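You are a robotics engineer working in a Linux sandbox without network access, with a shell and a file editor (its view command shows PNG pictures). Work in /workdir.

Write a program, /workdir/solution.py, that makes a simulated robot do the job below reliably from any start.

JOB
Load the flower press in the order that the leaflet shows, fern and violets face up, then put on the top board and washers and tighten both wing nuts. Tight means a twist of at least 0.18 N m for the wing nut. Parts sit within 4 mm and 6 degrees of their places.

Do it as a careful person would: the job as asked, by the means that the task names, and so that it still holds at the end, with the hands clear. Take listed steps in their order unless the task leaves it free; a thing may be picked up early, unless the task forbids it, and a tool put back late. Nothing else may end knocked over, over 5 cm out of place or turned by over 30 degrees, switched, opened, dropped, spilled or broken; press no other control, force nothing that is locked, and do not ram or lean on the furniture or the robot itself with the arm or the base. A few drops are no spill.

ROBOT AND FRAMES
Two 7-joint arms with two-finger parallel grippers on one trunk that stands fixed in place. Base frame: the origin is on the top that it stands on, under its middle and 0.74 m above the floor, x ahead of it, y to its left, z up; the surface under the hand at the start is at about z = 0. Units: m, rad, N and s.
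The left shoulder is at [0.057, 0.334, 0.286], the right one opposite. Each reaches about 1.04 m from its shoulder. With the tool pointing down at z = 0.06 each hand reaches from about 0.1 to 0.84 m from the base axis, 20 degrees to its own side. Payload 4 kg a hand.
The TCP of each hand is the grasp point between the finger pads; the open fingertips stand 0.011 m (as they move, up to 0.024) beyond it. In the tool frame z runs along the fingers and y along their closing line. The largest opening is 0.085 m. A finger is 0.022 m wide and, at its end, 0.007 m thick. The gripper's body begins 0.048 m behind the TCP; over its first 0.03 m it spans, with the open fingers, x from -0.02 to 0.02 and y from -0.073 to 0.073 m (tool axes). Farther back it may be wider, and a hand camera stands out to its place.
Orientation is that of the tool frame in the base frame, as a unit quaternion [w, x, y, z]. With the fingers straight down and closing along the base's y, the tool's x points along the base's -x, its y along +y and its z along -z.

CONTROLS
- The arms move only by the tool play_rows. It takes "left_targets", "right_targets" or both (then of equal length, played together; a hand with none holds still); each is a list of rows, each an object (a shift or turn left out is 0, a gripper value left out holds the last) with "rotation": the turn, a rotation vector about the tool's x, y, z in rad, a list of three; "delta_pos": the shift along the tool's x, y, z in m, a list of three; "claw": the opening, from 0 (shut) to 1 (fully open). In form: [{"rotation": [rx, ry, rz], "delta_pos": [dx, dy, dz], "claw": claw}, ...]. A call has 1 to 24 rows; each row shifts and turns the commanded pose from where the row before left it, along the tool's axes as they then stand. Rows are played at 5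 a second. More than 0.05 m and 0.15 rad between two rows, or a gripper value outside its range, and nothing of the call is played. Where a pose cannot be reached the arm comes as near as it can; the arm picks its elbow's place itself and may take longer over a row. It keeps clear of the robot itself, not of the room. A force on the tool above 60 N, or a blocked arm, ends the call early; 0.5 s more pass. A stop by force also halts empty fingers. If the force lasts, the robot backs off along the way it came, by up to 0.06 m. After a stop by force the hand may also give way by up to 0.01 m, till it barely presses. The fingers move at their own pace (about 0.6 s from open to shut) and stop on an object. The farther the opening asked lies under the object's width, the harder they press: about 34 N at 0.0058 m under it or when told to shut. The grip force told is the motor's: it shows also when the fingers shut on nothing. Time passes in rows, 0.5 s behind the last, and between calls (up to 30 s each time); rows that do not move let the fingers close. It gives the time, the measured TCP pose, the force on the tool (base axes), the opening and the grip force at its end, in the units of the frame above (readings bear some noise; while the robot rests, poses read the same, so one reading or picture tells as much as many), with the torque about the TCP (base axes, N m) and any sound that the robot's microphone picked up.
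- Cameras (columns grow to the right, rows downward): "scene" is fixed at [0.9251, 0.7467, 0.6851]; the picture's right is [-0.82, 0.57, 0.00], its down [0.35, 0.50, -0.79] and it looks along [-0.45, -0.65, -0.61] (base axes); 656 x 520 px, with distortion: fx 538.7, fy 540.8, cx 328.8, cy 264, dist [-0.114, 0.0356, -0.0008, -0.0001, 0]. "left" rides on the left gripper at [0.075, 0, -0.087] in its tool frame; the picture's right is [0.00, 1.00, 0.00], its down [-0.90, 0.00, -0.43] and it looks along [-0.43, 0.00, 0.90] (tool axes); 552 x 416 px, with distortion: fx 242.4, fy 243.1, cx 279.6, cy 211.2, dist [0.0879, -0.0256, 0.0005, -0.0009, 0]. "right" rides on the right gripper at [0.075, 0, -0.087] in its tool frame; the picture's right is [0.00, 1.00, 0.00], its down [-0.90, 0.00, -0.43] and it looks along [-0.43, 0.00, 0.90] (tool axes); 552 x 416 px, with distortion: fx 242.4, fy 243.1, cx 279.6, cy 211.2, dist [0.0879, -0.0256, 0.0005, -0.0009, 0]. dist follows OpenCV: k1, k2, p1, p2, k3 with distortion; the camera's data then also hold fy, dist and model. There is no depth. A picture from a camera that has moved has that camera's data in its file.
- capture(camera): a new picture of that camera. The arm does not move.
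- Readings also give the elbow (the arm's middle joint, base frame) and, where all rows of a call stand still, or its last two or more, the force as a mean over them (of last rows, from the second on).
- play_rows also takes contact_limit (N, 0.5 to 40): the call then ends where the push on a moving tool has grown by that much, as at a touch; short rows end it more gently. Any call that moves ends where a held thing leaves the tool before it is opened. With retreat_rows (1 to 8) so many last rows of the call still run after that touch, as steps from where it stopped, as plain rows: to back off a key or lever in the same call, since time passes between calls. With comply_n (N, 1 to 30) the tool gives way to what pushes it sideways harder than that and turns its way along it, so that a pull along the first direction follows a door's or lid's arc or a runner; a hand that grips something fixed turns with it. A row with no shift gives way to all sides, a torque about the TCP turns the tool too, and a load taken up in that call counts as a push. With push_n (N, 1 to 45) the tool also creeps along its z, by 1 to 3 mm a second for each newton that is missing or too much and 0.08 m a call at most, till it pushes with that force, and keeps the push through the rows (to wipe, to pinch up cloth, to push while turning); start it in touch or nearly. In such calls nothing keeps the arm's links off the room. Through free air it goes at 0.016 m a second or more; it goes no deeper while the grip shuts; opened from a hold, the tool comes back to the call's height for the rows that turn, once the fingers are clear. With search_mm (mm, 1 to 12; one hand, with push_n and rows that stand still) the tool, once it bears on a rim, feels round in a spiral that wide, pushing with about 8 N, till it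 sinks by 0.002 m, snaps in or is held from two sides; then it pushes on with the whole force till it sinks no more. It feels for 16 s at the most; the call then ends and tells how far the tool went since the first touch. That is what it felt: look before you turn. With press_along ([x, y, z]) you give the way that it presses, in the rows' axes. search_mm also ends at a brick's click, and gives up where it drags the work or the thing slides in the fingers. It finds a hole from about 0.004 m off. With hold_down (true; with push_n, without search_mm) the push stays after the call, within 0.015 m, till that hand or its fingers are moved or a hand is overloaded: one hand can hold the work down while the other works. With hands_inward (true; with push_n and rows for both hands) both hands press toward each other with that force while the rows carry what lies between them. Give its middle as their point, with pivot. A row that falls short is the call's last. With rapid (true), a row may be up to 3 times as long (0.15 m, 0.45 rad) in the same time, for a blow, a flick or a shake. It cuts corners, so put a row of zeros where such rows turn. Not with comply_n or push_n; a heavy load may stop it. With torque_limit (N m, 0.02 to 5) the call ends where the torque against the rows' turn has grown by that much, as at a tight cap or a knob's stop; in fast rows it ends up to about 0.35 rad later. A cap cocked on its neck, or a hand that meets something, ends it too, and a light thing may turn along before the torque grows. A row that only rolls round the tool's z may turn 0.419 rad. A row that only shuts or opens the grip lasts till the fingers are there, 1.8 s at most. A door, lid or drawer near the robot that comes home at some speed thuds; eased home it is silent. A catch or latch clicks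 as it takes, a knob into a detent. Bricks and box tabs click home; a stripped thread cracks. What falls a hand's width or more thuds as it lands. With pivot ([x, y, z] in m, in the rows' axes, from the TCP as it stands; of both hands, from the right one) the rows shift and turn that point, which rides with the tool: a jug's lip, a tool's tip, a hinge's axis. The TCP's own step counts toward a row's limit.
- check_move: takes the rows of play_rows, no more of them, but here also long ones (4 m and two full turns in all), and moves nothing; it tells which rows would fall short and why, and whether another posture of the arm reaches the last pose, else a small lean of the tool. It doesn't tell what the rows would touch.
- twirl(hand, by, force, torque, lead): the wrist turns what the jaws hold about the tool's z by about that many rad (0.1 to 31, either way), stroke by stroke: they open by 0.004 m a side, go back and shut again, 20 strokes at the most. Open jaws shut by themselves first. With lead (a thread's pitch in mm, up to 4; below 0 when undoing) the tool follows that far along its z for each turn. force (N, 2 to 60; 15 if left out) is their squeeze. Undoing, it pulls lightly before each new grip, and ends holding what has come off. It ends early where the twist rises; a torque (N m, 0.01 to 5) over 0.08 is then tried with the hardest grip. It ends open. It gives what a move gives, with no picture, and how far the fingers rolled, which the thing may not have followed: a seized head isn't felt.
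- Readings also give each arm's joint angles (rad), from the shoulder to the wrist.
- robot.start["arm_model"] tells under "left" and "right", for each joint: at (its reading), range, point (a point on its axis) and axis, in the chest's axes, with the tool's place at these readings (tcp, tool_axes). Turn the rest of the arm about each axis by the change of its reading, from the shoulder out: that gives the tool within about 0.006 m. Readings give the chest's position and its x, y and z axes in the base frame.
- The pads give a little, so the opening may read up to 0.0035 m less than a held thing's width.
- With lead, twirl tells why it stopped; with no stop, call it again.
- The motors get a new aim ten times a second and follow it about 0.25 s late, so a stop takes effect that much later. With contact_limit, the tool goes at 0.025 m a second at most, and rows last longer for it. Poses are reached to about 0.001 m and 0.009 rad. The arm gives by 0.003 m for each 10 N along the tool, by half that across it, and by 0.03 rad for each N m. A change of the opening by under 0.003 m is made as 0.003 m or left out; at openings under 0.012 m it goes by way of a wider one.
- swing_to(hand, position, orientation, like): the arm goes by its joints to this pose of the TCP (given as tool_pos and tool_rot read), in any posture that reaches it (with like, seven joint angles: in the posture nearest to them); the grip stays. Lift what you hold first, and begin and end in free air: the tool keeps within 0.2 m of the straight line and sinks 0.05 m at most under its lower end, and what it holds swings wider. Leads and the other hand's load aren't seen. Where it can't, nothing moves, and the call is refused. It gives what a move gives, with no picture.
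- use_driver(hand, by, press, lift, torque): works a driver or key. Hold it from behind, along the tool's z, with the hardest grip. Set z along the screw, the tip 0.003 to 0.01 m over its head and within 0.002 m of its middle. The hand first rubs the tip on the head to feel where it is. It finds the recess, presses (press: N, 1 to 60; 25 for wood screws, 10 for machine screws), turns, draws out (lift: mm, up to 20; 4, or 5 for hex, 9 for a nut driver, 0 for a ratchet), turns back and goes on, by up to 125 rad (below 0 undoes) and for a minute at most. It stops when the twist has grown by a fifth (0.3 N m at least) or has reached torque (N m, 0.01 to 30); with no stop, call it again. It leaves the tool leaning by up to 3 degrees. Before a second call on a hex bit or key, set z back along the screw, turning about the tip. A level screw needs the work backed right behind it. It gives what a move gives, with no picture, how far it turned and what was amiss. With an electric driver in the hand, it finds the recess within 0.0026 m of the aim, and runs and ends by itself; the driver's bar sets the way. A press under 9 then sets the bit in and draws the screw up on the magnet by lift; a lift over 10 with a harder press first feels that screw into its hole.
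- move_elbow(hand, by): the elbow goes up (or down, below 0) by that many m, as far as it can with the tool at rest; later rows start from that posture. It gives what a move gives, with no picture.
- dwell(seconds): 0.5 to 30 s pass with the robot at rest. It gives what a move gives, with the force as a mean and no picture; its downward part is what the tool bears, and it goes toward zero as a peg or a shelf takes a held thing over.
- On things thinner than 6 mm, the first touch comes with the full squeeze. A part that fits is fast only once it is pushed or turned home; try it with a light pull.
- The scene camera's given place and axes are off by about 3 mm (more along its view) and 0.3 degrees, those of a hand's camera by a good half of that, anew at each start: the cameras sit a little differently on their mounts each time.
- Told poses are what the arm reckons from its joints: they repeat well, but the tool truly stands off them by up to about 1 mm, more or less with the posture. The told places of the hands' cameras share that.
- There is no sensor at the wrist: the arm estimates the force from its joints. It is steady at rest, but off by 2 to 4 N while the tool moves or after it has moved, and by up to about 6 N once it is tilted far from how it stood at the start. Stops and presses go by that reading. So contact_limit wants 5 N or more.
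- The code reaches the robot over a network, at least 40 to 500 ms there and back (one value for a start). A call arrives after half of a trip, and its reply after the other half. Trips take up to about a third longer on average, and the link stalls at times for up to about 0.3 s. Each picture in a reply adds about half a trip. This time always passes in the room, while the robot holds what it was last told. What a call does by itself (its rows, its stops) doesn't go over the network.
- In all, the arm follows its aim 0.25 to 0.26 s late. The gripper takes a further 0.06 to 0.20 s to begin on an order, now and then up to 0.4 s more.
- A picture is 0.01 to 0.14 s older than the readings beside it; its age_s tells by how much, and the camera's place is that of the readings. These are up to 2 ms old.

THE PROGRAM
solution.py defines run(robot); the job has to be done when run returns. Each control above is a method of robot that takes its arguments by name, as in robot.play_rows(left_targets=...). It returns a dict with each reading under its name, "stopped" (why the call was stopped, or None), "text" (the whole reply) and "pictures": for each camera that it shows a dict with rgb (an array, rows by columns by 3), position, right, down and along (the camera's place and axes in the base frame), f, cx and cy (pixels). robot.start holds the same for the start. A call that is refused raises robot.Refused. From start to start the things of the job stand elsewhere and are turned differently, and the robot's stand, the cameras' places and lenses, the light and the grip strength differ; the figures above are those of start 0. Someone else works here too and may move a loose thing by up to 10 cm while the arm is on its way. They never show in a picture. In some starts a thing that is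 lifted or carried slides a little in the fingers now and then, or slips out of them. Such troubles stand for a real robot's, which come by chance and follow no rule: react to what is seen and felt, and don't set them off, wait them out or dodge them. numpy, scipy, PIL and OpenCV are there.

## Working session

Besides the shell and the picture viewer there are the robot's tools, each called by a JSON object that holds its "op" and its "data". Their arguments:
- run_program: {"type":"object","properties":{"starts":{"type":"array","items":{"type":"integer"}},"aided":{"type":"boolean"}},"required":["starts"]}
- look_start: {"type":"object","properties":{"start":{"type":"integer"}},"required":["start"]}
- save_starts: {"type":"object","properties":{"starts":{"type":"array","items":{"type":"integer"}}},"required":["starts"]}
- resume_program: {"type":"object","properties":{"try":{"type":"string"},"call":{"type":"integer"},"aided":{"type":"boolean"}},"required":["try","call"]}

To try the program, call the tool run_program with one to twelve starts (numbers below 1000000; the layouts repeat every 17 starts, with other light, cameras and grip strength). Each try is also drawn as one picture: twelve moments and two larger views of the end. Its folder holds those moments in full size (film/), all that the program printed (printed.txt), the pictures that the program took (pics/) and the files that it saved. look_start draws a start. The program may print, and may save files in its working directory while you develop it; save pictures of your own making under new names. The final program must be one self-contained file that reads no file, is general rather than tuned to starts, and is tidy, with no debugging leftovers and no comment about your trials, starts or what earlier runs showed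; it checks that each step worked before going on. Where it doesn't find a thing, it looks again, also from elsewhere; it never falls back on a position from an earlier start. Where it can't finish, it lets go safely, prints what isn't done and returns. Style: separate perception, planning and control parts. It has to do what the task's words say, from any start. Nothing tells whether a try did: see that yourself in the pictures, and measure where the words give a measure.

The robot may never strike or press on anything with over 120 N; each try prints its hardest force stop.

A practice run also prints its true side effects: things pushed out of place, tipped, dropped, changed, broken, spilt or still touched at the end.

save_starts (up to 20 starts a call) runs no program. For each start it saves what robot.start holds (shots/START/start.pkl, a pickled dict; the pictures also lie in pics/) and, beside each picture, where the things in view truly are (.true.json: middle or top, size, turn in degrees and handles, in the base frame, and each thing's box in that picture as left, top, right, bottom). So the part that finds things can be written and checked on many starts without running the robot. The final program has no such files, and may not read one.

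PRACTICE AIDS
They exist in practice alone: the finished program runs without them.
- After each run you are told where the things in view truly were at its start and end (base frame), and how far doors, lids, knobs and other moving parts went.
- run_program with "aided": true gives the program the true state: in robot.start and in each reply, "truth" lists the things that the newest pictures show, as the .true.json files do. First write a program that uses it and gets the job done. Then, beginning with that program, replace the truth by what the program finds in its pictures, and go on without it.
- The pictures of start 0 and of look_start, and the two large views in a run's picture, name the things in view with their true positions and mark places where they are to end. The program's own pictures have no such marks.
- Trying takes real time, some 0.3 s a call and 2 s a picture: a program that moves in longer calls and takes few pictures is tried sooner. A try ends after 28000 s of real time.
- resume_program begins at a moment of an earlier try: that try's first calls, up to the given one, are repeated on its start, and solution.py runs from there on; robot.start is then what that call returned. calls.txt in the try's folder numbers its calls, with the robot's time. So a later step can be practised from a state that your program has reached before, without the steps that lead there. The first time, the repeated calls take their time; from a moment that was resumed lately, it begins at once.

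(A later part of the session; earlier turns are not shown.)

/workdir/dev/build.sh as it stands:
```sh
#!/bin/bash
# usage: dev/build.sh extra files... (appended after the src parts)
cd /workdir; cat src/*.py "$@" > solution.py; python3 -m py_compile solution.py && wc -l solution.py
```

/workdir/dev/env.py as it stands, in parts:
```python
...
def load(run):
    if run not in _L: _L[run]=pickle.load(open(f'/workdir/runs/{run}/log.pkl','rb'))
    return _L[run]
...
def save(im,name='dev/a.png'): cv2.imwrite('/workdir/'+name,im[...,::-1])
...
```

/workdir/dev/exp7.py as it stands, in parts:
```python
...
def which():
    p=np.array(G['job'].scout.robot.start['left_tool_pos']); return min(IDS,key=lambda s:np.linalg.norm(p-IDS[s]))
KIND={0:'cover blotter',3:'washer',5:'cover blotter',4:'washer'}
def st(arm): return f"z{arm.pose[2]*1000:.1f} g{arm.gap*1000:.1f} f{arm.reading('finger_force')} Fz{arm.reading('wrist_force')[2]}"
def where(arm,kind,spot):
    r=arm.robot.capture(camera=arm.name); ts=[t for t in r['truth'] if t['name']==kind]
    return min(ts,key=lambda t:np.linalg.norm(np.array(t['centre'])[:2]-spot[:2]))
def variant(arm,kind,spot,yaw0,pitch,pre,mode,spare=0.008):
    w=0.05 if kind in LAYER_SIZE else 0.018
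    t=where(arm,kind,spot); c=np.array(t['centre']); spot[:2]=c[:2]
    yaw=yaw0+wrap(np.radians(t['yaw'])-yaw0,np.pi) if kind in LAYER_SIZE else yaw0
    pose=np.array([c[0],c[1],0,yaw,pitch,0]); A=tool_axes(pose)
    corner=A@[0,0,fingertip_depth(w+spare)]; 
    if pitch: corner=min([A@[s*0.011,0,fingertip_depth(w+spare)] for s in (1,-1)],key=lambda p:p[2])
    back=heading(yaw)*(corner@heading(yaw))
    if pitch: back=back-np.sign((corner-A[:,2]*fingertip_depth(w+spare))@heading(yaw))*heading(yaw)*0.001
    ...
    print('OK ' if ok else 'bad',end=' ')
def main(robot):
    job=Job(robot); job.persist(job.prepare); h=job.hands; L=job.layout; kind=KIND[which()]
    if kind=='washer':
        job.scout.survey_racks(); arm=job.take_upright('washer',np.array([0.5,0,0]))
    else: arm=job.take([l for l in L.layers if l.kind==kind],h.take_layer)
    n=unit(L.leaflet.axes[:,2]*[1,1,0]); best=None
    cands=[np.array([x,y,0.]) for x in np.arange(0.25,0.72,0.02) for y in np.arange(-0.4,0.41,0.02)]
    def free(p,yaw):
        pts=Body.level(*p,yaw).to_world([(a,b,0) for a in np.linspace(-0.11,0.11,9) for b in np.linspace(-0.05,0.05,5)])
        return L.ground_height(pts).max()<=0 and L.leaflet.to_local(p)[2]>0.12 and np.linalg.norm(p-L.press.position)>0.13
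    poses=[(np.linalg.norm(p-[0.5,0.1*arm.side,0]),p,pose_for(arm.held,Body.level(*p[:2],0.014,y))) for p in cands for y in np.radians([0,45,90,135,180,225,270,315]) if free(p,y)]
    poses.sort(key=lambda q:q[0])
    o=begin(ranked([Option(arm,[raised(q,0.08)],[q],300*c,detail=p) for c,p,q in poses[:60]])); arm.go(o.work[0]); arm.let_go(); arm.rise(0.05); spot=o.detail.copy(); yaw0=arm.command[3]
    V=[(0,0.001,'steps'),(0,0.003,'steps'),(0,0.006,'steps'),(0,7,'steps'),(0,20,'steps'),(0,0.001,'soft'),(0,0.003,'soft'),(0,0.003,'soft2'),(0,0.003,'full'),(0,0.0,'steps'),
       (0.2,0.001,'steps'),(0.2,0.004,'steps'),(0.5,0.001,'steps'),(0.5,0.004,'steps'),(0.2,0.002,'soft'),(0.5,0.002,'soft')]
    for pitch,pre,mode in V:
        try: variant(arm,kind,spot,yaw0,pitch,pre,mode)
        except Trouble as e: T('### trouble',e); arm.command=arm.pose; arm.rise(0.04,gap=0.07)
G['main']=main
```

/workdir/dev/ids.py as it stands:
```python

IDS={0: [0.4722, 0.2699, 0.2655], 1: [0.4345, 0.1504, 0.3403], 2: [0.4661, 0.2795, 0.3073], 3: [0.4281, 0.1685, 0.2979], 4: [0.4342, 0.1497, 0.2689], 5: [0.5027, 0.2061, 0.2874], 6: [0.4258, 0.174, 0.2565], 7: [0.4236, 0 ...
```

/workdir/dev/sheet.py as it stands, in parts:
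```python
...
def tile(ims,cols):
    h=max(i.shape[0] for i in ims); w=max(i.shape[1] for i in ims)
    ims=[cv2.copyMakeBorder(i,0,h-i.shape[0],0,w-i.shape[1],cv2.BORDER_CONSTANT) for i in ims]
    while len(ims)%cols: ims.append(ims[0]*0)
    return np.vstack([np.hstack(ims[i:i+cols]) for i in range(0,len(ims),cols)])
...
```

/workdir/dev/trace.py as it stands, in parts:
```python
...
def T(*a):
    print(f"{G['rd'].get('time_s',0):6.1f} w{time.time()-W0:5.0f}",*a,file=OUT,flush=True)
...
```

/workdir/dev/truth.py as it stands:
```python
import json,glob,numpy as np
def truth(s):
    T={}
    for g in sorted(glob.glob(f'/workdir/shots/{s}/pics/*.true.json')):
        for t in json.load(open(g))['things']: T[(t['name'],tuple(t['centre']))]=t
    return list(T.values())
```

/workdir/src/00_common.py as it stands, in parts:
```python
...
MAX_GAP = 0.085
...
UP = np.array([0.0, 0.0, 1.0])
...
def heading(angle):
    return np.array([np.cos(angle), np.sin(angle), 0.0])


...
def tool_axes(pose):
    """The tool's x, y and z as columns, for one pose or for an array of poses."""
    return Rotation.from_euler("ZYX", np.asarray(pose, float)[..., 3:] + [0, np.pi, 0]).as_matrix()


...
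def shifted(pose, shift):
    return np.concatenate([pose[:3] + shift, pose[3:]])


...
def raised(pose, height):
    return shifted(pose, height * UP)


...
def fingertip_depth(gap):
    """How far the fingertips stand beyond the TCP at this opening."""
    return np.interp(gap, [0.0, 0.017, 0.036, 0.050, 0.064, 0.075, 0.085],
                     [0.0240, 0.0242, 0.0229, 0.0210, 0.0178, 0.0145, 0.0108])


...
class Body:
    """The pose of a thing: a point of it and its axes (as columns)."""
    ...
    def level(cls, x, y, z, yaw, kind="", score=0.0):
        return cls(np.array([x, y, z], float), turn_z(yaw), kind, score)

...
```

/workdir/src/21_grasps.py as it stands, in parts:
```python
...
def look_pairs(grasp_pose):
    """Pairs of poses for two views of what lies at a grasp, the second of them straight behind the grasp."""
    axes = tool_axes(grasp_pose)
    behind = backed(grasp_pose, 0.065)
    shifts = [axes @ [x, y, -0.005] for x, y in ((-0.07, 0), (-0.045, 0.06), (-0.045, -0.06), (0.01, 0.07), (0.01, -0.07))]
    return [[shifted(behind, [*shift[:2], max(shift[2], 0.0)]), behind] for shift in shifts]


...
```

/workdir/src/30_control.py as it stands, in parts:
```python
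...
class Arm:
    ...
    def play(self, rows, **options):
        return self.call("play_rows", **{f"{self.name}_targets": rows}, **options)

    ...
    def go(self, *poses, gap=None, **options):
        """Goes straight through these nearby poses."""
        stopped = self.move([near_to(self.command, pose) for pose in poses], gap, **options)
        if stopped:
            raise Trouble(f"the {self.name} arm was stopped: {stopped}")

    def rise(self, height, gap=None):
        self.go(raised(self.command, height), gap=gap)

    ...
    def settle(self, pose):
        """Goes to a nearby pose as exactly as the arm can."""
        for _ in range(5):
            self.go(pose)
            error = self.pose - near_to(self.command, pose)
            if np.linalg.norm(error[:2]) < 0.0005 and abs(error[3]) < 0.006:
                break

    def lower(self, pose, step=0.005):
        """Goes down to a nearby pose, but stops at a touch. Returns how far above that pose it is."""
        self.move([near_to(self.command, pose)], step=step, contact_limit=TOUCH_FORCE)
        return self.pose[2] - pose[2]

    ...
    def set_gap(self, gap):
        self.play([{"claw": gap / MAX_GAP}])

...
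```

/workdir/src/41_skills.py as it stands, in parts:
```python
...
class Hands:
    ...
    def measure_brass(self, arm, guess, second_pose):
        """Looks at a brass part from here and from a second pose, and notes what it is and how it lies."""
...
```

```bash
cd /workdir && python3 - <<'EOF'
s=open('dev/exp7.py').read()
a=s.index('def variant'); b=s.index('def main')
s=s[:a]+'''def flatten(arm,spot):
    for k in range(4):
        arm.go(np.array([*spot[:2],0.1,arm.command[3],0,0]),gap=0.06); t=where(arm,'washer',spot); spot[:2]=t['centre'][:2]
        if t['tilt'] in (0,180): return
        d=heading(arm.command[3]+np.pi/2*(1+k)); p=np.array([*spot[:2],0.024+0.011,arm.command[3],0,0])
        arm.go(raised(shifted(p,-0.025*d),0.03),gap=0.0); arm.go(shifted(p,-0.025*d)); arm.go(shifted(p,0.01*d),step=0.006); arm.rise(0.04)
def variant(arm,kind,spot,yaw0,pitch,inside,pre,mode,spare=0.008):
    w=0.018; h=G['job'].hands
    flatten(arm,spot)
    guess=Body.level(*spot[:2],0,0,'washer'); h.scout.brass[:]=[guess]
    p1,p2=look_pairs(np.array([*spot[:2],0.025,yaw0,pitch,0]))[0]; arm.go(p1,gap=0.065); part=h.measure_brass(arm,guess,p2); c=part.position
    pose=np.array([c[0],c[1],0,yaw0,pitch,0]); A=tool_axes(pose)
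    corner=A@[0,0,fingertip_depth(w)]; back=corner*[1,1,0]
    if pitch:
        s=min((1,-1),key=lambda s:(A@[s*0.011,0,0])[2]); corner=A@[s*0.011,0,fingertip_depth(w)]; back=(A@[s*(0.011-inside),0,fingertip_depth(w)])*[1,1,0]
    pose=shifted(pose,-back-corner[2]*UP)
    arm.go(raised(pose,0.03),gap=w+spare); arm.settle(raised(pose,0.012)); arm.lower(raised(pose,0.003)); arm.lower(raised(pose,-0.009),step=0.0015)
    log=[f"touch {(arm.pose[2]-pose[2])*1000:.1f} "+st(arm)]
    arm.go(np.array([*pose[:2],arm.command[2]+fingertip_depth(w)-fingertip_depth(w+spare)-pre,*pose[3:]]))
    log.append(f'pre {(arm.pose-pose)[:2]*1000} '+st(arm))
    gaps={'steps':[w+0.004,w+0.0008,w-0.0024,0],'soft':[w+0.0025,w-0.001],'soft2':[w+0.001,w-0.0025],'soft3':[w+0.0015,w-0.0018]}[mode]
    ok=False
    try:
        for g in gaps:
            arm.play([{'claw':g/MAX_GAP},{},{}]); log.append(f"[{g*1000:.1f}] "+st(arm))
            if arm.gap<w-0.005: break
        if abs(arm.gap-w)<0.004:
            arm.go(raised(arm.pose,0.006),raised(arm.pose,0.03)); log.append('up '+st(arm))
            arm.play([{}]*3); t=where(arm,kind,spot); ok=t['centre'][2]>0.012; log.append(f"z{t['centre'][2]} tilt{t['tilt']}")
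            if ok and mode.startswith('soft'):
                arm.play([{'claw':0.0},{},{}]); t=where(arm,kind,spot); log.append('hard '+st(arm)+f" z{t['centre'][2]} tilt{t['tilt']}")
            arm.go(raised(pose,0.002))
    except Trouble as e: log.append('LEFT '+st(arm))
    arm.set_gap(w+0.01); arm.command=arm.pose
    arm.go(raised(pose,0.06),gap=w+0.02)
    T('###','OK ' if ok else 'BAD',f"pitch {np.degrees(pitch):.0f} in {inside} pre {pre} {mode}:",' | '.join(log))
    print('OK ' if ok else 'bad',end=' ')
'''+s[b:]
a=s.index('    V=['); b=s.index("G['main']")
s=s[:a]+'''    V=[(p,i,pre,m) for p,i in ((0.2,0.002),(0.1,0.003),(0.4,0.001),(-0.2,0.002),(0.2,0.004),(0.05,0.006)) for pre,m in ((0.001,'steps'),(0.003,'soft3'))]
    if which() in (4,5): V=[(p,i,pre,m) for p,i in ((0.2,0.002),(0.1,0.003),(0.4,0.001),(-0.2,0.002),(0.2,0.004),(0.05,0.006)) for pre,m in ((0.005,'steps'),(0.001,'soft'))]
    for v in V:
        try: variant(arm,kind,spot,yaw0,*v)
        except (Trouble,ValueError) as e: T('### trouble',e); arm.command=arm.pose; arm.rise(0.04,gap=0.07)
'''+s[b:]
s=s.replace("KIND={0:'cover blotter',3:'washer',5:'cover blotter',4:'washer'}","KIND={0:'washer',3:'washer',5:'washer',4:'washer'}")
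open('dev/exp7.py','w').write(s)
EOF
dev/build.sh dev/trace.py dev/ids.py dev/exp7.py
```

```text
2707 solution.py
```

{"op": "run_program", "data": {"starts": [0,3,5,4], "aided": true}}

```text
start 0: the program ran to its end; ended at 238 s after 197 calls; force stops 0; side effects: none; picture: runs/033_start0/film.png
truly, at the start (base frame, m): press base middle [0.45, 0.08, 0.032], turned 90.0 degrees; vent card middle [0.584, -0.146, 0.016], turned 92.0 degrees; fern blotter middle [0.439, 0.335, 0.015], turned 97.0 degrees; cover blotter middle [0.42, -0.152, 0.015], turned 92.0 degrees; vent card middle [0.338, -0.156, 0.016], turned 92.0 degrees; violet blotter middle [0.502, -0.149, 0.015], turned 92.0 degrees; cover blotter middle [0.601, 0.356, 0.015], turned 97.0 degrees; vent card middle [0.52, 0.345, 0.016], turned 97.0 degrees; top board middle [0.357, 0.324, 0.02], turned 97.0 degrees; washer middle [0.426, -0.286, 0.015], turned 92.0 degrees; washer middle [0.422, 0.468, 0.015], turned 97.0 degrees; wing nut middle [0.496, -0.302, 0.013], turned 64.0 degrees; wing nut middle [0.502, 0.478, 0.016], turned -173.0 degrees; left sheet rack middle [0.462, -0.177, 0.009], turned 92.0 degrees; right sheet rack middle [0.476, 0.366, 0.009], turned 97.0 degrees; flower press leaflet middle [0.175, -0.016, 0.133], turned 92.0 degrees
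truly, at the end (base frame, m): 
bad OK  bad bad bad robot time 237.6 cpu 13 pics 43

start 3: the program ran to its end; ended at 177 s after 122 calls; force stops 0; side effects: none; picture: runs/033_start3/film.png
truly, at the start (base frame, m): press base middle [0.45, -0.02, 0.032], turned 90.0 degrees; vent card middle [0.598, -0.289, 0.016], turned 80.0 degrees; fern blotter middle [0.431, 0.245, 0.015], turned 96.0 degrees; cover blotter middle [0.437, -0.26, 0.015], turned 80.0 degrees; vent card middle [0.356, -0.246, 0.016], turned 80.0 degrees; violet blotter middle [0.518, -0.274, 0.015], turned 80.0 degrees; cover blotter middle [0.595, 0.263, 0.015], turned 96.0 degrees; vent card middle [0.513, 0.254, 0.016], turned 96.0 degrees; top board middle [0.35, 0.237, 0.02], turned 96.0 degrees; washer middle [0.414, -0.392, 0.015], turned 80.0 degrees; washer middle [0.418, 0.379, 0.015], turned 96.0 degrees; wing nut middle [0.515, -0.401, 0.013], turned 78.0 degrees; wing nut middle [0.497, 0.387, 0.016], turned -174.0 degrees; right sheet rack middle [0.469, 0.276, 0.009], turned 96.0 degrees; left sheet rack middle [0.473, -0.293, 0.009], turned 80.0 degrees; flower press leaflet middle [0.17, -0.014, 0.133], turned 92.0 degrees
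truly, at the end (base frame, m): 
bad robot time 177.2 cpu 12 pics 30

start 5: the program ran to its end; ended at 444 s after 286 calls; force stops 0; side effects: none; picture: runs/033_start5/film.png
truly, at the start (base frame, m): press base middle [0.418, -0.006, 0.032], turned 112.0 degrees; vent card middle [0.353, -0.261, 0.016], turned 43.0 degrees; fern blotter middle [0.599, 0.203, 0.015], turned 48.0 degrees; cover blotter middle [0.242, -0.141, 0.015], turned 43.0 degrees; vent card middle [0.186, -0.08, 0.016], turned 43.0 degrees; violet blotter middle [0.298, -0.201, 0.015], turned 43.0 degrees; cover blotter middle [0.722, 0.094, 0.015], turned 48.0 degrees; vent card middle [0.66, 0.149, 0.016], turned 48.0 degrees; top board middle [0.538, 0.258, 0.02], turned 48.0 degrees; washer middle [0.144, -0.233, 0.015], turned 43.0 degrees; washer middle [0.689, 0.303, 0.015], turned 48.0 degrees; wing nut middle [0.199, -0.291, 0.016], turned 133.0 degrees; wing nut middle [0.749, 0.249, 0.016], turned 138.0 degrees; right sheet rack middle [0.647, 0.195, 0.009], turned 48.0 degrees; flower press leaflet middle [0.227, 0.2, 0.133], turned 42.0 degrees; left sheet rack middle [0.251, -0.188, 0.009], turned 43.0 degrees
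truly, at the end (base frame, m): press base middle [0.418, -0.006, 0.032], turned 112.0 degrees; vent card middle [0.353, -0.261, 0.016], turned 43.0 degrees; fern blotter middle [0.599, 0.203, 0.015], turned 48.0 degrees; cover blotter middle [0.242, -0.141, 0.015], turned 43.0 degrees; vent card middle [0.186, -0.08, 0.016], turned 43.0 degrees; violet blotter middle [0.298, -0.201, 0.015], turned 43.0 degrees; cover blotter middle [0.722, 0.094, 0.015], turned 48.0 degrees; vent card middle [0.66, 0.149, 0.016], turned 48.0 degrees; top board middle [0.538, 0.258, 0.02], turned 48.0 degrees; washer middle [0.144, -0.233, 0.015], turned 43.0 degrees; washer middle [0.594, -0.021, 0.001], turned -126.0 degrees; wing nut middle [0.199, -0.291, 0.016], turned 133.0 degrees; wing nut middle [0.749, 0.249, 0.016], turned 138.0 degrees; right sheet rack middle [0.647, 0.195, 0.009], turned 48.0 degrees; left sheet rack middle [0.251, -0.188, 0.009], turned 43.0 degrees; flower press leaflet middle [0.227, 0.2, 0.133], turned 42.0 degrees
bad bad OK  OK  bad OK  bad bad bad bad bad bad robot time 444.2 cpu 14 pics 54

start 4: the program ran to its end; ended at 220 s after 195 calls; force stops 0; side effects: none; picture: runs/033_start4/film.png
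truly, at the start (base frame, m): press base middle [0.45, -0.02, 0.032], turned 90.0 degrees; vent card middle [0.608, -0.248, 0.016], turned 94.0 degrees; fern blotter middle [0.418, 0.235, 0.015], turned 83.0 degrees; cover blotter middle [0.444, -0.26, 0.015], turned 94.0 degrees; vent card middle [0.362, -0.266, 0.016], turned 94.0 degrees; violet blotter middle [0.526, -0.254, 0.015], turned 94.0 degrees; cover blotter middle [0.581, 0.216, 0.015], turned 83.0 degrees; vent card middle [0.499, 0.226, 0.016], turned 83.0 degrees; top board middle [0.336, 0.245, 0.02], turned 83.0 degrees; washer middle [0.455, -0.394, 0.015], turned 94.0 degrees; washer middle [0.434, 0.368, 0.015], turned 83.0 degrees; wing nut middle [0.525, -0.402, 0.013], turned -34.0 degrees; wing nut middle [0.514, 0.359, 0.016], turned 173.0 degrees; right sheet rack middle [0.462, 0.256, 0.009], turned 83.0 degrees; left sheet rack middle [0.487, -0.283, 0.009], turned 94.0 degrees; flower press leaflet middle [0.169, -0.026, 0.133], turned 89.0 degrees
truly, at the end (base frame, m): 
bad OK  OK  bad OK  robot time 219.7 cpu 12 pics 41
```

```bash
cd /workdir && for s in 0 3 5 4; do echo == $s; grep "###" runs/033_start$s/trace.txt | sed 's/.*### //; s/cover blotter//; s/washer//; s/\[22.0\][^|]*|//' | cut -c1-330; done
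```

```text
== 0
BAD pitch 11 in 0.002 pre 0.001 steps: touch -1.0 z24.8 g26.4 f0.1 Fz3.5 | pre [ 0.2 -0.8] z25.0 g26.4 f0.1 Fz4.3 |  [18.8] z25.4 g19.2 f0.2 Fz4.4 | [15.6] z25.5 g16.4 f7.8 Fz3.8 | [0.0] z25.5 g16.4 f32.0 Fz4.0 | LEFT z54.6 g0.0 f20.9 Fz1.0
OK  pitch 11 in 0.002 pre 0.003 soft3: touch -0.6 z25.2 g26.0 f0.0 Fz3.3 | pre [ 0.4 -0.1] z25.2 g26.0 f0.5 Fz5.8 | [19.5] z25.6 g19.6 f0.9 Fz7.4 | [16.2] z25.6 g16.4 f7.4 Fz7.0 | up z53.6 g16.4 f7.1 Fz1.1 | z0.028 tilt0 | hard z53.3 g16.4 f33.0 Fz1.2 z0.028 tilt1
BAD pitch 6 in 0.003 pre 0.001 steps: touch -0.4 z24.7 g25.6 f0.1 Fz3.6 | pre [-0.3 -0.3] z24.6 g25.6 f0.0 Fz2.8 |  [18.8] z25.1 g19.2 f0.0 Fz5.7 | [15.6] z24.9 g16.4 f0.7 Fz1.7 | [0.0] z26.3 g0.0 f24.1 Fz4.6
BAD pitch 6 in 0.003 pre 0.003 soft3: touch -0.8 z24.3 g26.0 f0.4 Fz2.7 | pre [-0.3  0.1] z24.2 g26.0 f0.4 Fz5.4 | [19.5] z24.6 g19.2 f0.7 Fz6.2 | [16.2] z24.8 g16.4 f7.4 Fz6.0 | up z52.0 g16.4 f7.2 Fz1.0 | z0.002 tilt5
BAD pitch 23 in 0.001 pre 0.001 steps: touch -0.7 z25.8 g26.4 f0.0 Fz2.7 | pre [0.6 0.1] z25.9 g26.4 f0.0 Fz3.0 |  [18.8] z25.9 g19.6 f0.0 Fz3.3 | [15.6] z25.9 g16.4 f1.5 Fz4.2 | [0.0] z25.8 g1.6 f27.7 Fz5.4
trouble min() iterable argument is empty
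trouble min() iterable argument is empty
trouble min() iterable argument is empty
trouble min() iterable argument is empty
trouble min() iterable argument is empty
trouble min() iterable argument is empty
trouble min() iterable argument is empty
== 3
BAD pitch 11 in 0.002 pre 0.001 steps: touch -0.2 z25.7 g26.4 f0.3 Fz1.1 | pre [-0.3 -0.1] z25.7 g26.4 f0.1 Fz2.7 |  [18.8] z26.0 g19.5 f0.1 Fz3.5 | [15.6] z25.9 g15.7 f0.0 Fz4.4 | [0.0] z25.7 g1.6 f36.9 Fz3.9
trouble min() iterable argument is empty
trouble min() iterable argument is empty
trouble min() iterable argument is empty
trouble min() iterable argument is empty
trouble min() iterable argument is empty
trouble min() iterable argument is empty
trouble min() iterable argument is empty
trouble min() iterable argument is empty
trouble min() iterable argument is empty
trouble min() iterable argument is empty
trouble min() iterable argument is empty
== 5
BAD pitch 11 in 0.002 pre 0.005 steps: touch -0.5 z25.4 g26.0 f0.1 Fz1.5 | pre [0.  0.1] z25.4 g26.0 f0.0 Fz7.3 |  [18.8] z25.8 g17.7 f0.9 Fz8.3 | [15.6] z26.2 g16.1 f5.6 Fz8.4 | [0.0] z26.5 g0.0 f34.0 Fz8.6
BAD pitch 11 in 0.002 pre 0.001 soft: touch -0.4 z25.5 g26.0 f0.0 Fz1.6 | pre [0.1 0.1] z25.5 g26.0 f0.0 Fz1.1 | [20.5] z25.7 g20.8 f0.0 Fz3.5 | [17.0] z25.7 g16.4 f0.9 Fz3.4 | up z55.4 g16.1 f0.1 Fz-1.0 | z0.001 tilt0
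OK  pitch 6 in 0.003 pre 0.005 steps: touch -0.3 z24.8 g26.0 f0.0 Fz0.8 | pre [ 0.5 -0. ] z24.8 g25.7 f0.1 Fz8.8 |  [18.8] z25.0 g17.7 f0.3 Fz7.7 | [15.6] z25.3 g16.4 f3.2 Fz-0.3 | [0.0] z25.8 g16.1 f37.3 Fz1.7 | up z55.9 g16.1 f37.4 Fz-0.4 | z0.031 tilt6
OK  pitch 6 in 0.003 pre 0.001 soft: touch -0.2 z25.0 g26.4 f0.0 Fz0.3 | pre [-0.4  0.1] z25.0 g26.7 f0.3 Fz2.0 | [20.5] z25.5 g19.5 f0.0 Fz3.2 | [17.0] z25.5 g16.4 f2.6 Fz2.9 | up z55.5 g16.4 f2.2 Fz-0.5 | z0.031 tilt0 | hard z55.1 g0.0 f34.9 Fz-0.4 z0.008 tilt90
BAD pitch 23 in 0.001 pre 0.005 steps: touch 0.3 z26.8 g26.0 f0.4 Fz0.4 | pre [ 0.3 -0.8] z26.7 g26.0 f0.3 Fz6.4 |  [18.8] z27.0 g17.0 f0.4 Fz7.8 | [15.6] z27.3 g16.1 f8.2 Fz7.8 | [0.0] z27.7 g0.0 f33.9 Fz6.7
OK  pitch 23 in 0.001 pre 0.001 soft: touch -0.2 z26.3 g26.0 f0.0 Fz0.5 | pre [-0.2 -0.2] z26.3 g26.0 f0.0 Fz-0.3 | [20.5] z26.5 g20.8 f0.5 Fz2.2 | [17.0] z26.8 g16.4 f1.8 Fz1.8 | up z56.3 g16.4 f1.4 Fz-1.0 | z0.03 tilt180 | hard z55.3 g0.0 f31.9 Fz-0.6 z0.001 tilt0
BAD pitch -11 in 0.002 pre 0.005 steps: touch -0.3 z25.6 g26.0 f0.3 Fz1.2 | pre [ 0.5 -0.1] z25.7 g26.0 f0.1 Fz6.8 |  [18.8] z25.9 g16.7 f3.2 Fz6.8 | [15.6] z26.2 g16.1 f4.3 Fz6.3 | [0.0] z27.2 g3.1 f1.7 Fz7.4
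BAD pitch -11 in 0.002 pre 0.001 soft: touch -0.4 z25.4 g26.0 f0.2 Fz2.3 | pre [0.3 0.1] z25.4 g26.0 f0.0 Fz1.8 | [20.5] z25.4 g20.8 f0.2 Fz3.7 | [17.0] z25.9 g16.4 f1.0 Fz3.9 | up z54.5 g16.1 f0.0 Fz-0.4 | z0.001 tilt0
BAD pitch 11 in 0.004 pre 0.005 steps: touch -0.2 z25.7 g26.0 f0.1 Fz2.0 | pre [0. 0.] z25.6 g26.0 f0.4 Fz7.5 |  [18.8] z26.1 g16.7 f2.3 Fz7.2 | [15.6] z26.1 g16.7 f2.5 Fz7.5 | [0.0] z27.0 g0.0 f2.1 Fz7.6
BAD pitch 11 in 0.004 pre 0.001 soft: touch -0.1 z25.8 g26.0 f0.3 Fz1.4 | pre [ 0.2 -0.1] z25.8 g26.0 f0.0 Fz0.8 | [20.5] z25.9 g20.8 f0.1 Fz3.1 | [17.0] z26.2 g16.1 f0.3 Fz3.4 | up z55.7 g16.1 f0.1 Fz-0.9 | z0.001 tilt0
BAD pitch 3 in 0.006 pre 0.005 steps: touch 0.3 z24.9 g26.0 f0.0 Fz0.3 | pre [-0.  -0.2] z24.8 g26.0 f0.3 Fz5.4 |  [18.8] z25.3 g16.7 f0.6 Fz6.1 | [15.6] z26.5 g14.3 f1.3 Fz8.2 | [0.0] z26.5 g3.7 f2.0 Fz8.4
BAD pitch 3 in 0.006 pre 0.001 soft: touch -0.2 z24.4 g25.7 f0.0 Fz0.1 | pre [0.4 0.3] z24.6 g25.7 f0.1 Fz1.0 | [20.5] z24.8 g19.5 f0.0 Fz2.6 | [17.0] z26.0 g15.5 f0.1 Fz3.6 | up z54.9 g15.5 f0.0 Fz0.4 | z0.001 tilt0
== 4
BAD pitch 11 in 0.002 pre 0.005 steps: touch 1.1 z27.0 g25.5 f0.1 Fz1.6 | pre [ 0.3 -1.1] z26.9 g25.8 f0.2 Fz7.4 |  [18.8] z27.4 g18.7 f0.4 Fz8.0 | [15.6] z27.5 g16.3 f0.9 Fz0.5 | [0.0] z27.6 g16.0 f18.0 Fz0.4 | up z58.9 g10.9 f2.0 Fz-0.2 | z0.001 tilt180
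OK  pitch 11 in 0.002 pre 0.001 soft: touch 1.1 z26.9 g25.8 f0.0 Fz3.2 | pre [ 0.3 -0.8] z26.8 g25.8 f0.0 Fz4.5 | [20.5] z26.9 g21.1 f0.3 Fz3.9 | [17.0] z27.0 g16.3 f10.1 Fz4.9 | up z56.4 g16.3 f9.3 Fz0.4 | z0.03 tilt179 | hard z56.3 g16.3 f21.6 Fz-0.4 z0.03 tilt178
OK  pitch 6 in 0.003 pre 0.005 steps: touch 0.9 z26.0 g25.8 f0.1 Fz3.0 | pre [ 0.6 -0.4] z25.9 g25.8 f0.0 Fz8.3 |  [18.8] z26.4 g18.4 f0.0 Fz9.4 | [15.6] z26.4 g16.3 f13.5 Fz9.0 | [0.0] z26.4 g16.3 f13.6 Fz9.1 | up z52.5 g16.3 f13.8 Fz1.1 | z0.027 tilt176
BAD pitch 6 in 0.003 pre 0.001 soft: touch 1.2 z26.3 g25.5 f0.0 Fz3.1 | pre [-0.1  0.6] z26.3 g25.5 f0.0 Fz1.5 | [20.5] z26.6 g20.7 f0.1 Fz3.3 | [17.0] z26.7 g16.3 f12.5 Fz3.4 | up z56.1 g16.7 f0.1 Fz0.7 | z0.001 tilt180
OK  pitch 23 in 0.001 pre 0.005 steps: touch 1.0 z27.5 g25.5 f0.0 Fz1.6 | pre [ 0.2 -0.6] z27.2 g25.8 f0.4 Fz8.5 |  [18.8] z27.8 g18.4 f0.3 Fz1.7 | [15.6] z27.8 g16.3 f1.6 Fz1.5 | [0.0] z27.9 g16.3 f18.8 Fz1.5 | up z58.6 g16.3 f18.3 Fz-0.4 | z0.032 tilt179
trouble min() iterable argument is empty
trouble min() iterable argument is empty
trouble min() iterable argument is empty
trouble min() iterable argument is empty
trouble min() iterable argument is empty
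trouble min() iterable argument is empty
trouble min() iterable argument is empty
```

```bash
cd /workdir && python3 -c "
exec(open('dev/env.py').read())
ims=[]
for run in ('033_start0','033_start3','033_start4'):
    L=load(run); first=None
    for i,e in enumerate(L):
        t=[(t['centre'],t['tilt']) for t in e[1].get('truth',[]) if t['name']=='washer']
        if i>16 and not t and first is None: first=i
    print(run,first,len(L),[[(t['centre'],t['tilt']) for t in L[i][1].get('truth',[]) if t['name']=='washer'] for i in range(first-2,first+2)], len(L[first][1].get('truth',[])))
    ims+=[L[i][1]['pictures'][L[i][0]]['rgb'] for i in (first-1,first)]
save(tile(ims,2))
"; grep -n "###" -B3 runs/033_start3/trace.txt | head -20 | cut -c1-200
```

```text
033_start0 36 43 [[([0.604, -0.011, 0.001], 180), ([0.422, 0.468, 0.015], 0)], [([0.604, -0.012, 0.028], 180), ([0.422, 0.468, 0.015], 0)], [], []] 0
033_start3 19 30 [[([0.414, -0.392, 0.015], 0), ([0.591, 0.041, 0.001], 0)], [([0.414, -0.392, 0.015], 0), ([0.59, 0.041, 0.008], 90)], [], []] 0
033_start4 34 41 [[([0.455, -0.394, 0.015], 0), ([0.604, 0.024, 0.001], 180)], [([0.455, -0.394, 0.015], 0), ([0.605, 0.022, 0.032], 179)], [], []] 0
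37- 120.2 w  166 settle left [591.2  37.5  37.8][89.9 11.5  0. ] -> None err [ 0.4  0.1 -0.6][-0.1  0.1 -0.1]
38- 121.4 w  167 lower left [591.2  37.5  28.8][89.9 11.5  0. ] -> -0.0004 err [-0.1  0.1 -0.4][ 0.1 -0.2  0.2] F[0.2, 0.8, 0.9]
39- 123.5 w  169 lower left [591.2  37.5  16.8][89.9 11.5  0. ] -> 0.0088 err [0.4 0.1 8.8][ 0.1 -0.   0.1] F[0.8, 1.1, 1.1]
40: 134.3 w  187 ### BAD pitch 11 in 0.002 pre 0.001 steps: touch -0.2 z25.7 g26.4 f0.3 Fz1.1 | pre [-0.3 -0.1] z25.7 g26.4 f0.1 Fz2.7 | [22.0] z25.8 g22.7 f0.4 Fz4.0 | [18.8] z26.0 g19.5 f0.1 Fz3.5 |
41: 142.6 w  200 ### trouble min() iterable argument is empty
42: 145.9 w  204 ### trouble min() iterable argument is empty
43: 149.9 w  209 ### trouble min() iterable argument is empty
44: 153.1 w  213 ### trouble min() iterable argument is empty
45: 156.2 w  218 ### trouble min() iterable argument is empty
46: 159.4 w  222 ### trouble min() iterable argument is empty
47: 162.6 w  226 ### trouble min() iterable argument is empty
48: 165.8 w  230 ### trouble min() iterable argument is empty
49: 168.9 w  234 ### trouble min() iterable argument is empty
50: 172.2 w  238 ### trouble min() iterable argument is empty
51: 175.4 w  242 ### trouble min() iterable argument is empty
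```

View /workdir/dev/a.png

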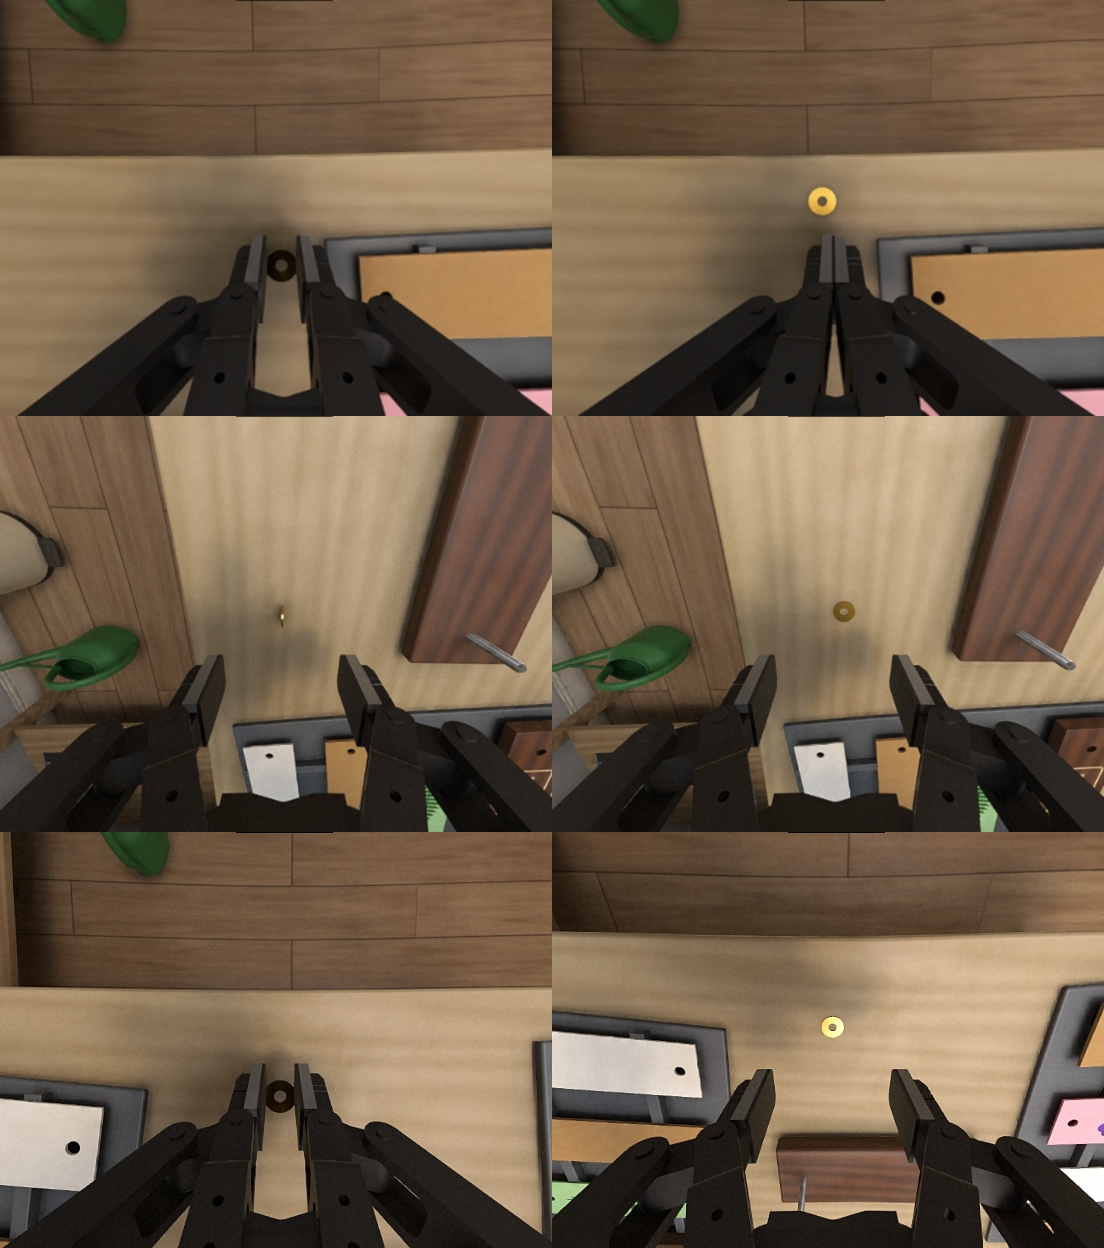

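```bash
cd /workdir && for s in 14 12; do echo == $s; grep -n "turn_tight" -B9 -A4 runs/031_start$s/trace.txt | sed 's/ w *[0-9]* / /; s/-> None//; s/stopped in row/row/; s/ j7.*//; s/the torque against.*asked[^[]*/TORQUE /' | cut -c1-170 | awk 'NR<=48'; done
```

```text
== 14
419- 740.6 spin right 3.1416 0.0000  [451.9 -41.2  79.2][-224.8   -0.     0.1] gap 0.0127 Tz -0.17 F [-0.5, 5.1, -1.1]
420- 744.0 spin right -3.1416 0.0480  [452.3 -42.8  78.5][-45.   -0.1  -0.1] gap 0.0475 Tz -0.04 F [0.0, 4.0, -1.1]
421- 744.0     stop row 8 (right hand): the torque grew by the amount asked; the commanded pose is now the measured one
422- 746.9 spin right 3.1416 0.0000 -> row 8 (right hand): the torque grew by the amount asked; the commanded pose is now the measured one [452.4 -43.3  79. ][-162.2    0
423- 748.4 spin right 0.1200  [452.6 -43.5  79.1][-168.5    0.5    0.4] gap 0.0127 Tz -0.07 F [0.4, 1.5, 0.1]
424- 749.2 spin right 0.1200  [452.3 -43.1  79.2][-175.1    0.5    0.2] gap 0.0127 Tz 0.13 F [-1.0, 0.6, -0.3]
425- 750.0 spin right 0.1200  [450.7 -43.3  79.3][-181.1    0.3    0.2] gap 0.0132 Tz 0.65 F [-3.8, -0.3, 0.5]
426- 750.8 spin right 0.1200  [450.3 -43.4  79.3][-187.9    0.2    0.2] gap 0.0135 Tz 0.72 F [-2.1, -1.0, 0.8]
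427- 750.8 feels_tight right 1.6970 -0.0800 -> True 
428: 750.8 turn_tight right 1.4971  [450.3 -43.4  79.3][-187.9    0.2    0.2]
429- 754.6     move_elbow None 
430- 757.0 begin  -> Opt(right [382.6 -41.2 154. ][180.   0.   0.] c0) 
431- 758.1 seen_on_stud (V108,V109) wing nut 0 -> <wing nut [449.  -44.1  50.5] y-162.0 t0.0 r0 s0.66> 
432- 758.1 measure_nut_on_stud right 0 -> <wing nut [449.  -44.1  50.5] y-162.0 t0.0 r0 s0.66> 
--
467- 867.1 spin left -3.1416 0.0480  [360.1  69.   78. ][225.2   0.2  -0.1] gap 0.0481 Tz -0.17 F [0.1, -0.1, -0.7]
468- 870.4 spin left 3.1416 0.0000  [361.1  71.5  78. ][45.3 -0.3  0.1] gap 0.0127 Tz -0.02 F [1.6, 3.0, -0.2]
469- 873.6 spin left -3.1416 0.0480  [359.4  68.9  78.3][225.1   0.1  -0.4] gap 0.0481 Tz -0.13 F [0.3, -0.3, 0.3]
470- 873.6     stop row 5 (left hand): the torque grew by the amount asked; the commanded pose is now the measured one
471- 875.8 spin left 3.1416 0.0000 -> row 5 (left hand): the torque grew by the amount asked; the commanded pose is now the measured one [361.   71.3  78.2][162.1   0.2  
472- 876.6 spin left 0.1200  [362.5  72.8  78.3][156.1   0.3   0.7] gap 0.0132 Tz 0.5 F [4.3, 0.3, 0.3]
473- 877.4 spin left 0.1200  [364.   73.9  78.5][150.3   0.3   1.1] gap 0.0143 Tz 0.94 F [5.4, 3.4, 0.6]
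474- 878.1 spin left 0.1200  [364.1  74.2  78.5][143.2   0.2   1.2] gap 0.0151 Tz 0.87 F [5.4, 2.6, 1.5]
475- 878.1 feels_tight left 2.6414 -0.1400 -> True 
476: 878.1 turn_tight left 3.0216  [364.1  74.2  78.5][143.2   0.2   1.2]
477- 882.9 !! tighten False 1 Trouble the left arm was stopped: it fell short
478- 890.5 begin  -> Opt(right [404.1  12.  115. ][128.4   0.    0. ] c0) 
479- 890.5 measure_press V113 -> True <press base [406.  14.  20.] y122.5 t0.0 r0 s0.86>
480- 890.5 seen_on_stud (V113) wing nut 1 -> <wing nut [367.8  74.   50.3] y169.1 t0.0 r0 s0.80> 
--
489- 912.4 begin  -> Opt(left [367.9  75.5 118.5][171.9   0.    0. ] c5) 
490- 914.0 settle left [367.9  75.5 100.5][171.9   0.    0. ]  err [ 0.   0.1 -0. ][-0.  -0.2  0.2]
491- 915.5 lower left [367.9  75.5  78.5][171.9   0.    0. ] -> -0.0006 err [-0.2 -0.  -0.6][-0.  -0.2  0.2] F[2.6, -0.3, 2.0]
492- 915.5     stop row 3 (left hand): the torque grew by the amount asked; the commanded pose is now the measured one
493- 917.4 spin left 2.2145 0.0000 -> row 3 (left hand): the torque grew by the amount asked; the commanded pose is now the measured one [368.4  75.6  77.9][147.1   0.4  
494- 918.2 spin left 0.1200  [372.   77.2  78. ][142.3   0.7   0.5] gap 0.0135 Tz 0.69 F [5.2, 1.4, 1.0]
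495- 919.0 spin left 0.1200  [372.5  78.   78.1][135.4   0.7   0.7] gap 0.0135 Tz 0.72 F [4.4, 4.0, 2.5]
496- 919.8 spin left 0.1200  [372.4  78.2  78.2][128.7   0.6   0.8] gap 0.0151 Tz 0.84 F [5.7, 3.8, 0.7]
497- 919.8 feels_tight left 2.3824 -0.2300 -> True 
498: 919.8 turn_tight left 2.2145  [372.4  78.2  78.2][128.7   0.6   0.8]
499- 924.3 !! tighten True 1 Trouble the left arm was stopped: it fell short
500- 930.3 begin  -> Opt(left [405.7  13.9 115. ][122.6   0.    0. ] c0) 
501- 930.3 measure_press V117 -> True <press base [409.9  14.9  20. ] y116.7 t0.0 r0 s1.00>
502- 930.3 seen_on_stud (V117) wing nut 1 -> <wing nut [377.5  78.8  50.3] y154.1 t0.0 r0 s0.78> 
--
511- 954.9 begin  -> Opt(left [377.2  79.3 118.5][156.5   0.    0. ] c5) 
512- 957.3 settle left [377.2  79.3 100.5][156.5   0.    0. ]  err [-0.2  0.1 -0.3][-0.1  0.  -0. ]
513- 958.9 lower left [377.2  79.3  78.5][156.5   0.    0. ] -> -0.0005 err [ 0.2  0.1 -0.5][-0.1  0.  -0. ] F[2.2, -0.8, 0.1]
== 12
394- 835.3 spin left -3.1416 0.0480  [412.8 -18.5  78.4][225.2   0.1  -0. ] gap 0.0485 Tz -0.03 F [0.0, -1.1, 2.4]
395- 840.1 spin left 3.1416 0.0000  [413.  -18.8  78.4][45.2 -0.1  0.1] gap 0.0131 Tz 0.08 F [1.2, -0.6, 2.7]
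396- 844.3 spin left -3.1416 0.0480  [413.7 -18.6  79.2][225.    0.3   0. ] gap 0.0481 Tz 0.01 F [0.2, -0.5, 3.1]
397- 844.3     stop row 8 (left hand): the torque grew by the amount asked; the commanded pose is now the measured one
398- 847.4 spin left 3.1416 0.0000 -> row 8 (left hand): the torque grew by the amount asked; the commanded pose is now the measured one [413.9 -16.2  78.1][101.9  -0.1  
399- 848.3 spin left 0.1200  [413.4 -14.4  78. ][95.8 -0.1  0.1] gap 0.0127 Tz 0.35 F [-1.0, 0.6, 1.6]
400- 849.4 spin left 0.1200  [413.4 -14.5  78. ][89.  -0.2  0.1] gap 0.0127 Tz 0.51 F [-3.4, 1.2, 1.6]
401- 850.3 spin left 0.1200  [413.3 -14.6  78. ][82.5 -0.3 -0. ] gap 0.0127 Tz 0.52 F [-2.7, 1.6, 1.2]
402- 850.3 feels_tight left 1.5941 0.0500 -> True 
403: 850.3 turn_tight left 0.8465  [413.3 -14.6  78. ][82.5 -0.3 -0. ]
404- 853.9     move_elbow None 
405- 857.6 begin  -> Opt(left [379.6  43.5 154. ][120.   0.   0.] c0) 
406- 859.3 seen_on_stud (V106,V107) wing nut 0 -> <wing nut [413.6 -14.1  52. ] y105.6 t0.0 r0 s0.65> 
407- 859.3 measure_nut_on_stud left 0 -> <wing nut [413.6 -14.1  52. ] y105.6 t0.0 r0 s0.65> 
--
443- 998.6 spin left 3.1416 0.0000  [557.4 -14.7  77.6][59.7  0.  -0. ] gap 0.0137 Tz 0.06 F [-1.3, -1.0, 3.1]
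444-1002.6 spin left -3.1416 0.0480  [556.8 -15.2  78.2][240.1   0.1   0.1] gap 0.0485 Tz -0.04 F [-0.7, -0.2, 1.2]
445-1002.6     stop row 9 (left hand): the torque grew by the amount asked; the commanded pose is now the measured one
446-1006.9 spin left 3.1416 0.0000 -> row 9 (left hand): the torque grew by the amount asked; the commanded pose is now the measured one [556.4 -16.1  78. ][68.2 -0.   0.
447-1007.9 spin left 0.1200  [556.7 -16.6  77.9][61.8  0.1  0.2] gap 0.0127 Tz 0.34 F [1.1, -2.2, 0.9]
448-1008.9 spin left 0.1200  [557.  -16.6  77.9][55.1  0.1  0.2] gap 0.0127 Tz 0.25 F [0.9, -2.2, 2.1]
449-1009.8 spin left 0.1200  [556.8 -16.7  78. ][48.6  0.   0.4] gap 0.0127 Tz 0.38 F [1.4, -4.0, 3.1]
450-1010.8 spin left 0.1200  [556.3 -18.4  78.2][42.2  0.1  0.6] gap 0.0137 Tz 0.76 F [-0.3, -6.3, 2.3]
451-1010.8 feels_tight left 0.7430 0.0400 -> True 
452:1010.8 turn_tight left 0.5576  [556.3 -18.4  78.2][42.2  0.1  0.6]
453-1015.2     move_elbow None 
454-1019.9 begin  -> Opt(left [593.9  48.3 154. ][60.  0.  0.] c0) 
455-1022.2 seen_on_stud (V111,V112) wing nut 1  
456-1022.2 !! measure_nut_on_stud left 1 NotThere the wing nut is not on its stud
--
471-1066.7 begin  -> Opt(right [555.5 -19.5 118.5][247.6   0.    0. ] c3) 
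472-1068.8 settle right [555.5 -19.5 100.5][247.6   0.    0. ]  err [-0.2 -0.   0.2][-0.1 -0.1 -0.3]
473-1070.6 lower right [555.5 -19.5  78.5][247.6   0.    0. ] -> 0.0005 err [ 0.3 -0.1  0.5][-0.1 -0.1  0.3] F[0.3, -0.1, 0.7]
474-1070.6     stop row 4 (right hand): the torque grew by the amount asked; the commanded pose is now the measured one
475-1072.7 spin right 2.2275 0.0000 -> row 4 (right hand): the torque grew by the amount asked; the commanded pose is now the measured one [554.4 -20.3  78.9][-150.5   -0
476-1073.7 spin right 0.1200  [556.  -21.2  79. ][-157.6   -0.4    0.1] gap 0.0123 Tz 0.22 F [0.2, -2.0, -1.0]
477-1074.7 spin right 0.1200  [554.4 -21.   79. ][-163.4   -0.5    0.1] gap 0.0127 Tz 0.58 F [-0.4, -2.1, 1.3]
478-1075.6 spin right 0.1200  [555.1 -23.   79. ][-169.4   -0.5   -0.2] gap 0.0131 Tz 1.01 F [-1.5, -5.4, 1.4]
479-1075.6 feels_tight right 2.1632 0.1600 -> True 
480:1075.6 turn_tight right 2.2275  [555.1 -23.   79. ][-169.4   -0.5   -0.2]
481-1082.5 begin  -> Opt(right [485.5 -21.7 154. ][180.   0.   0.] c0) 
482-1084.8 seen_on_stud (V117,V118) wing nut 1 -> <wing nut [554.7 -24.4  51.3] y36.7 t0.0 r0 s0.65> 
483-1084.8 measure_nut_on_stud right 1 -> <wing nut [554.7 -24.4  51.3] y36.7 t0.0 r0 s0.65> 
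484-1091.8 tighten True 1  ======
```

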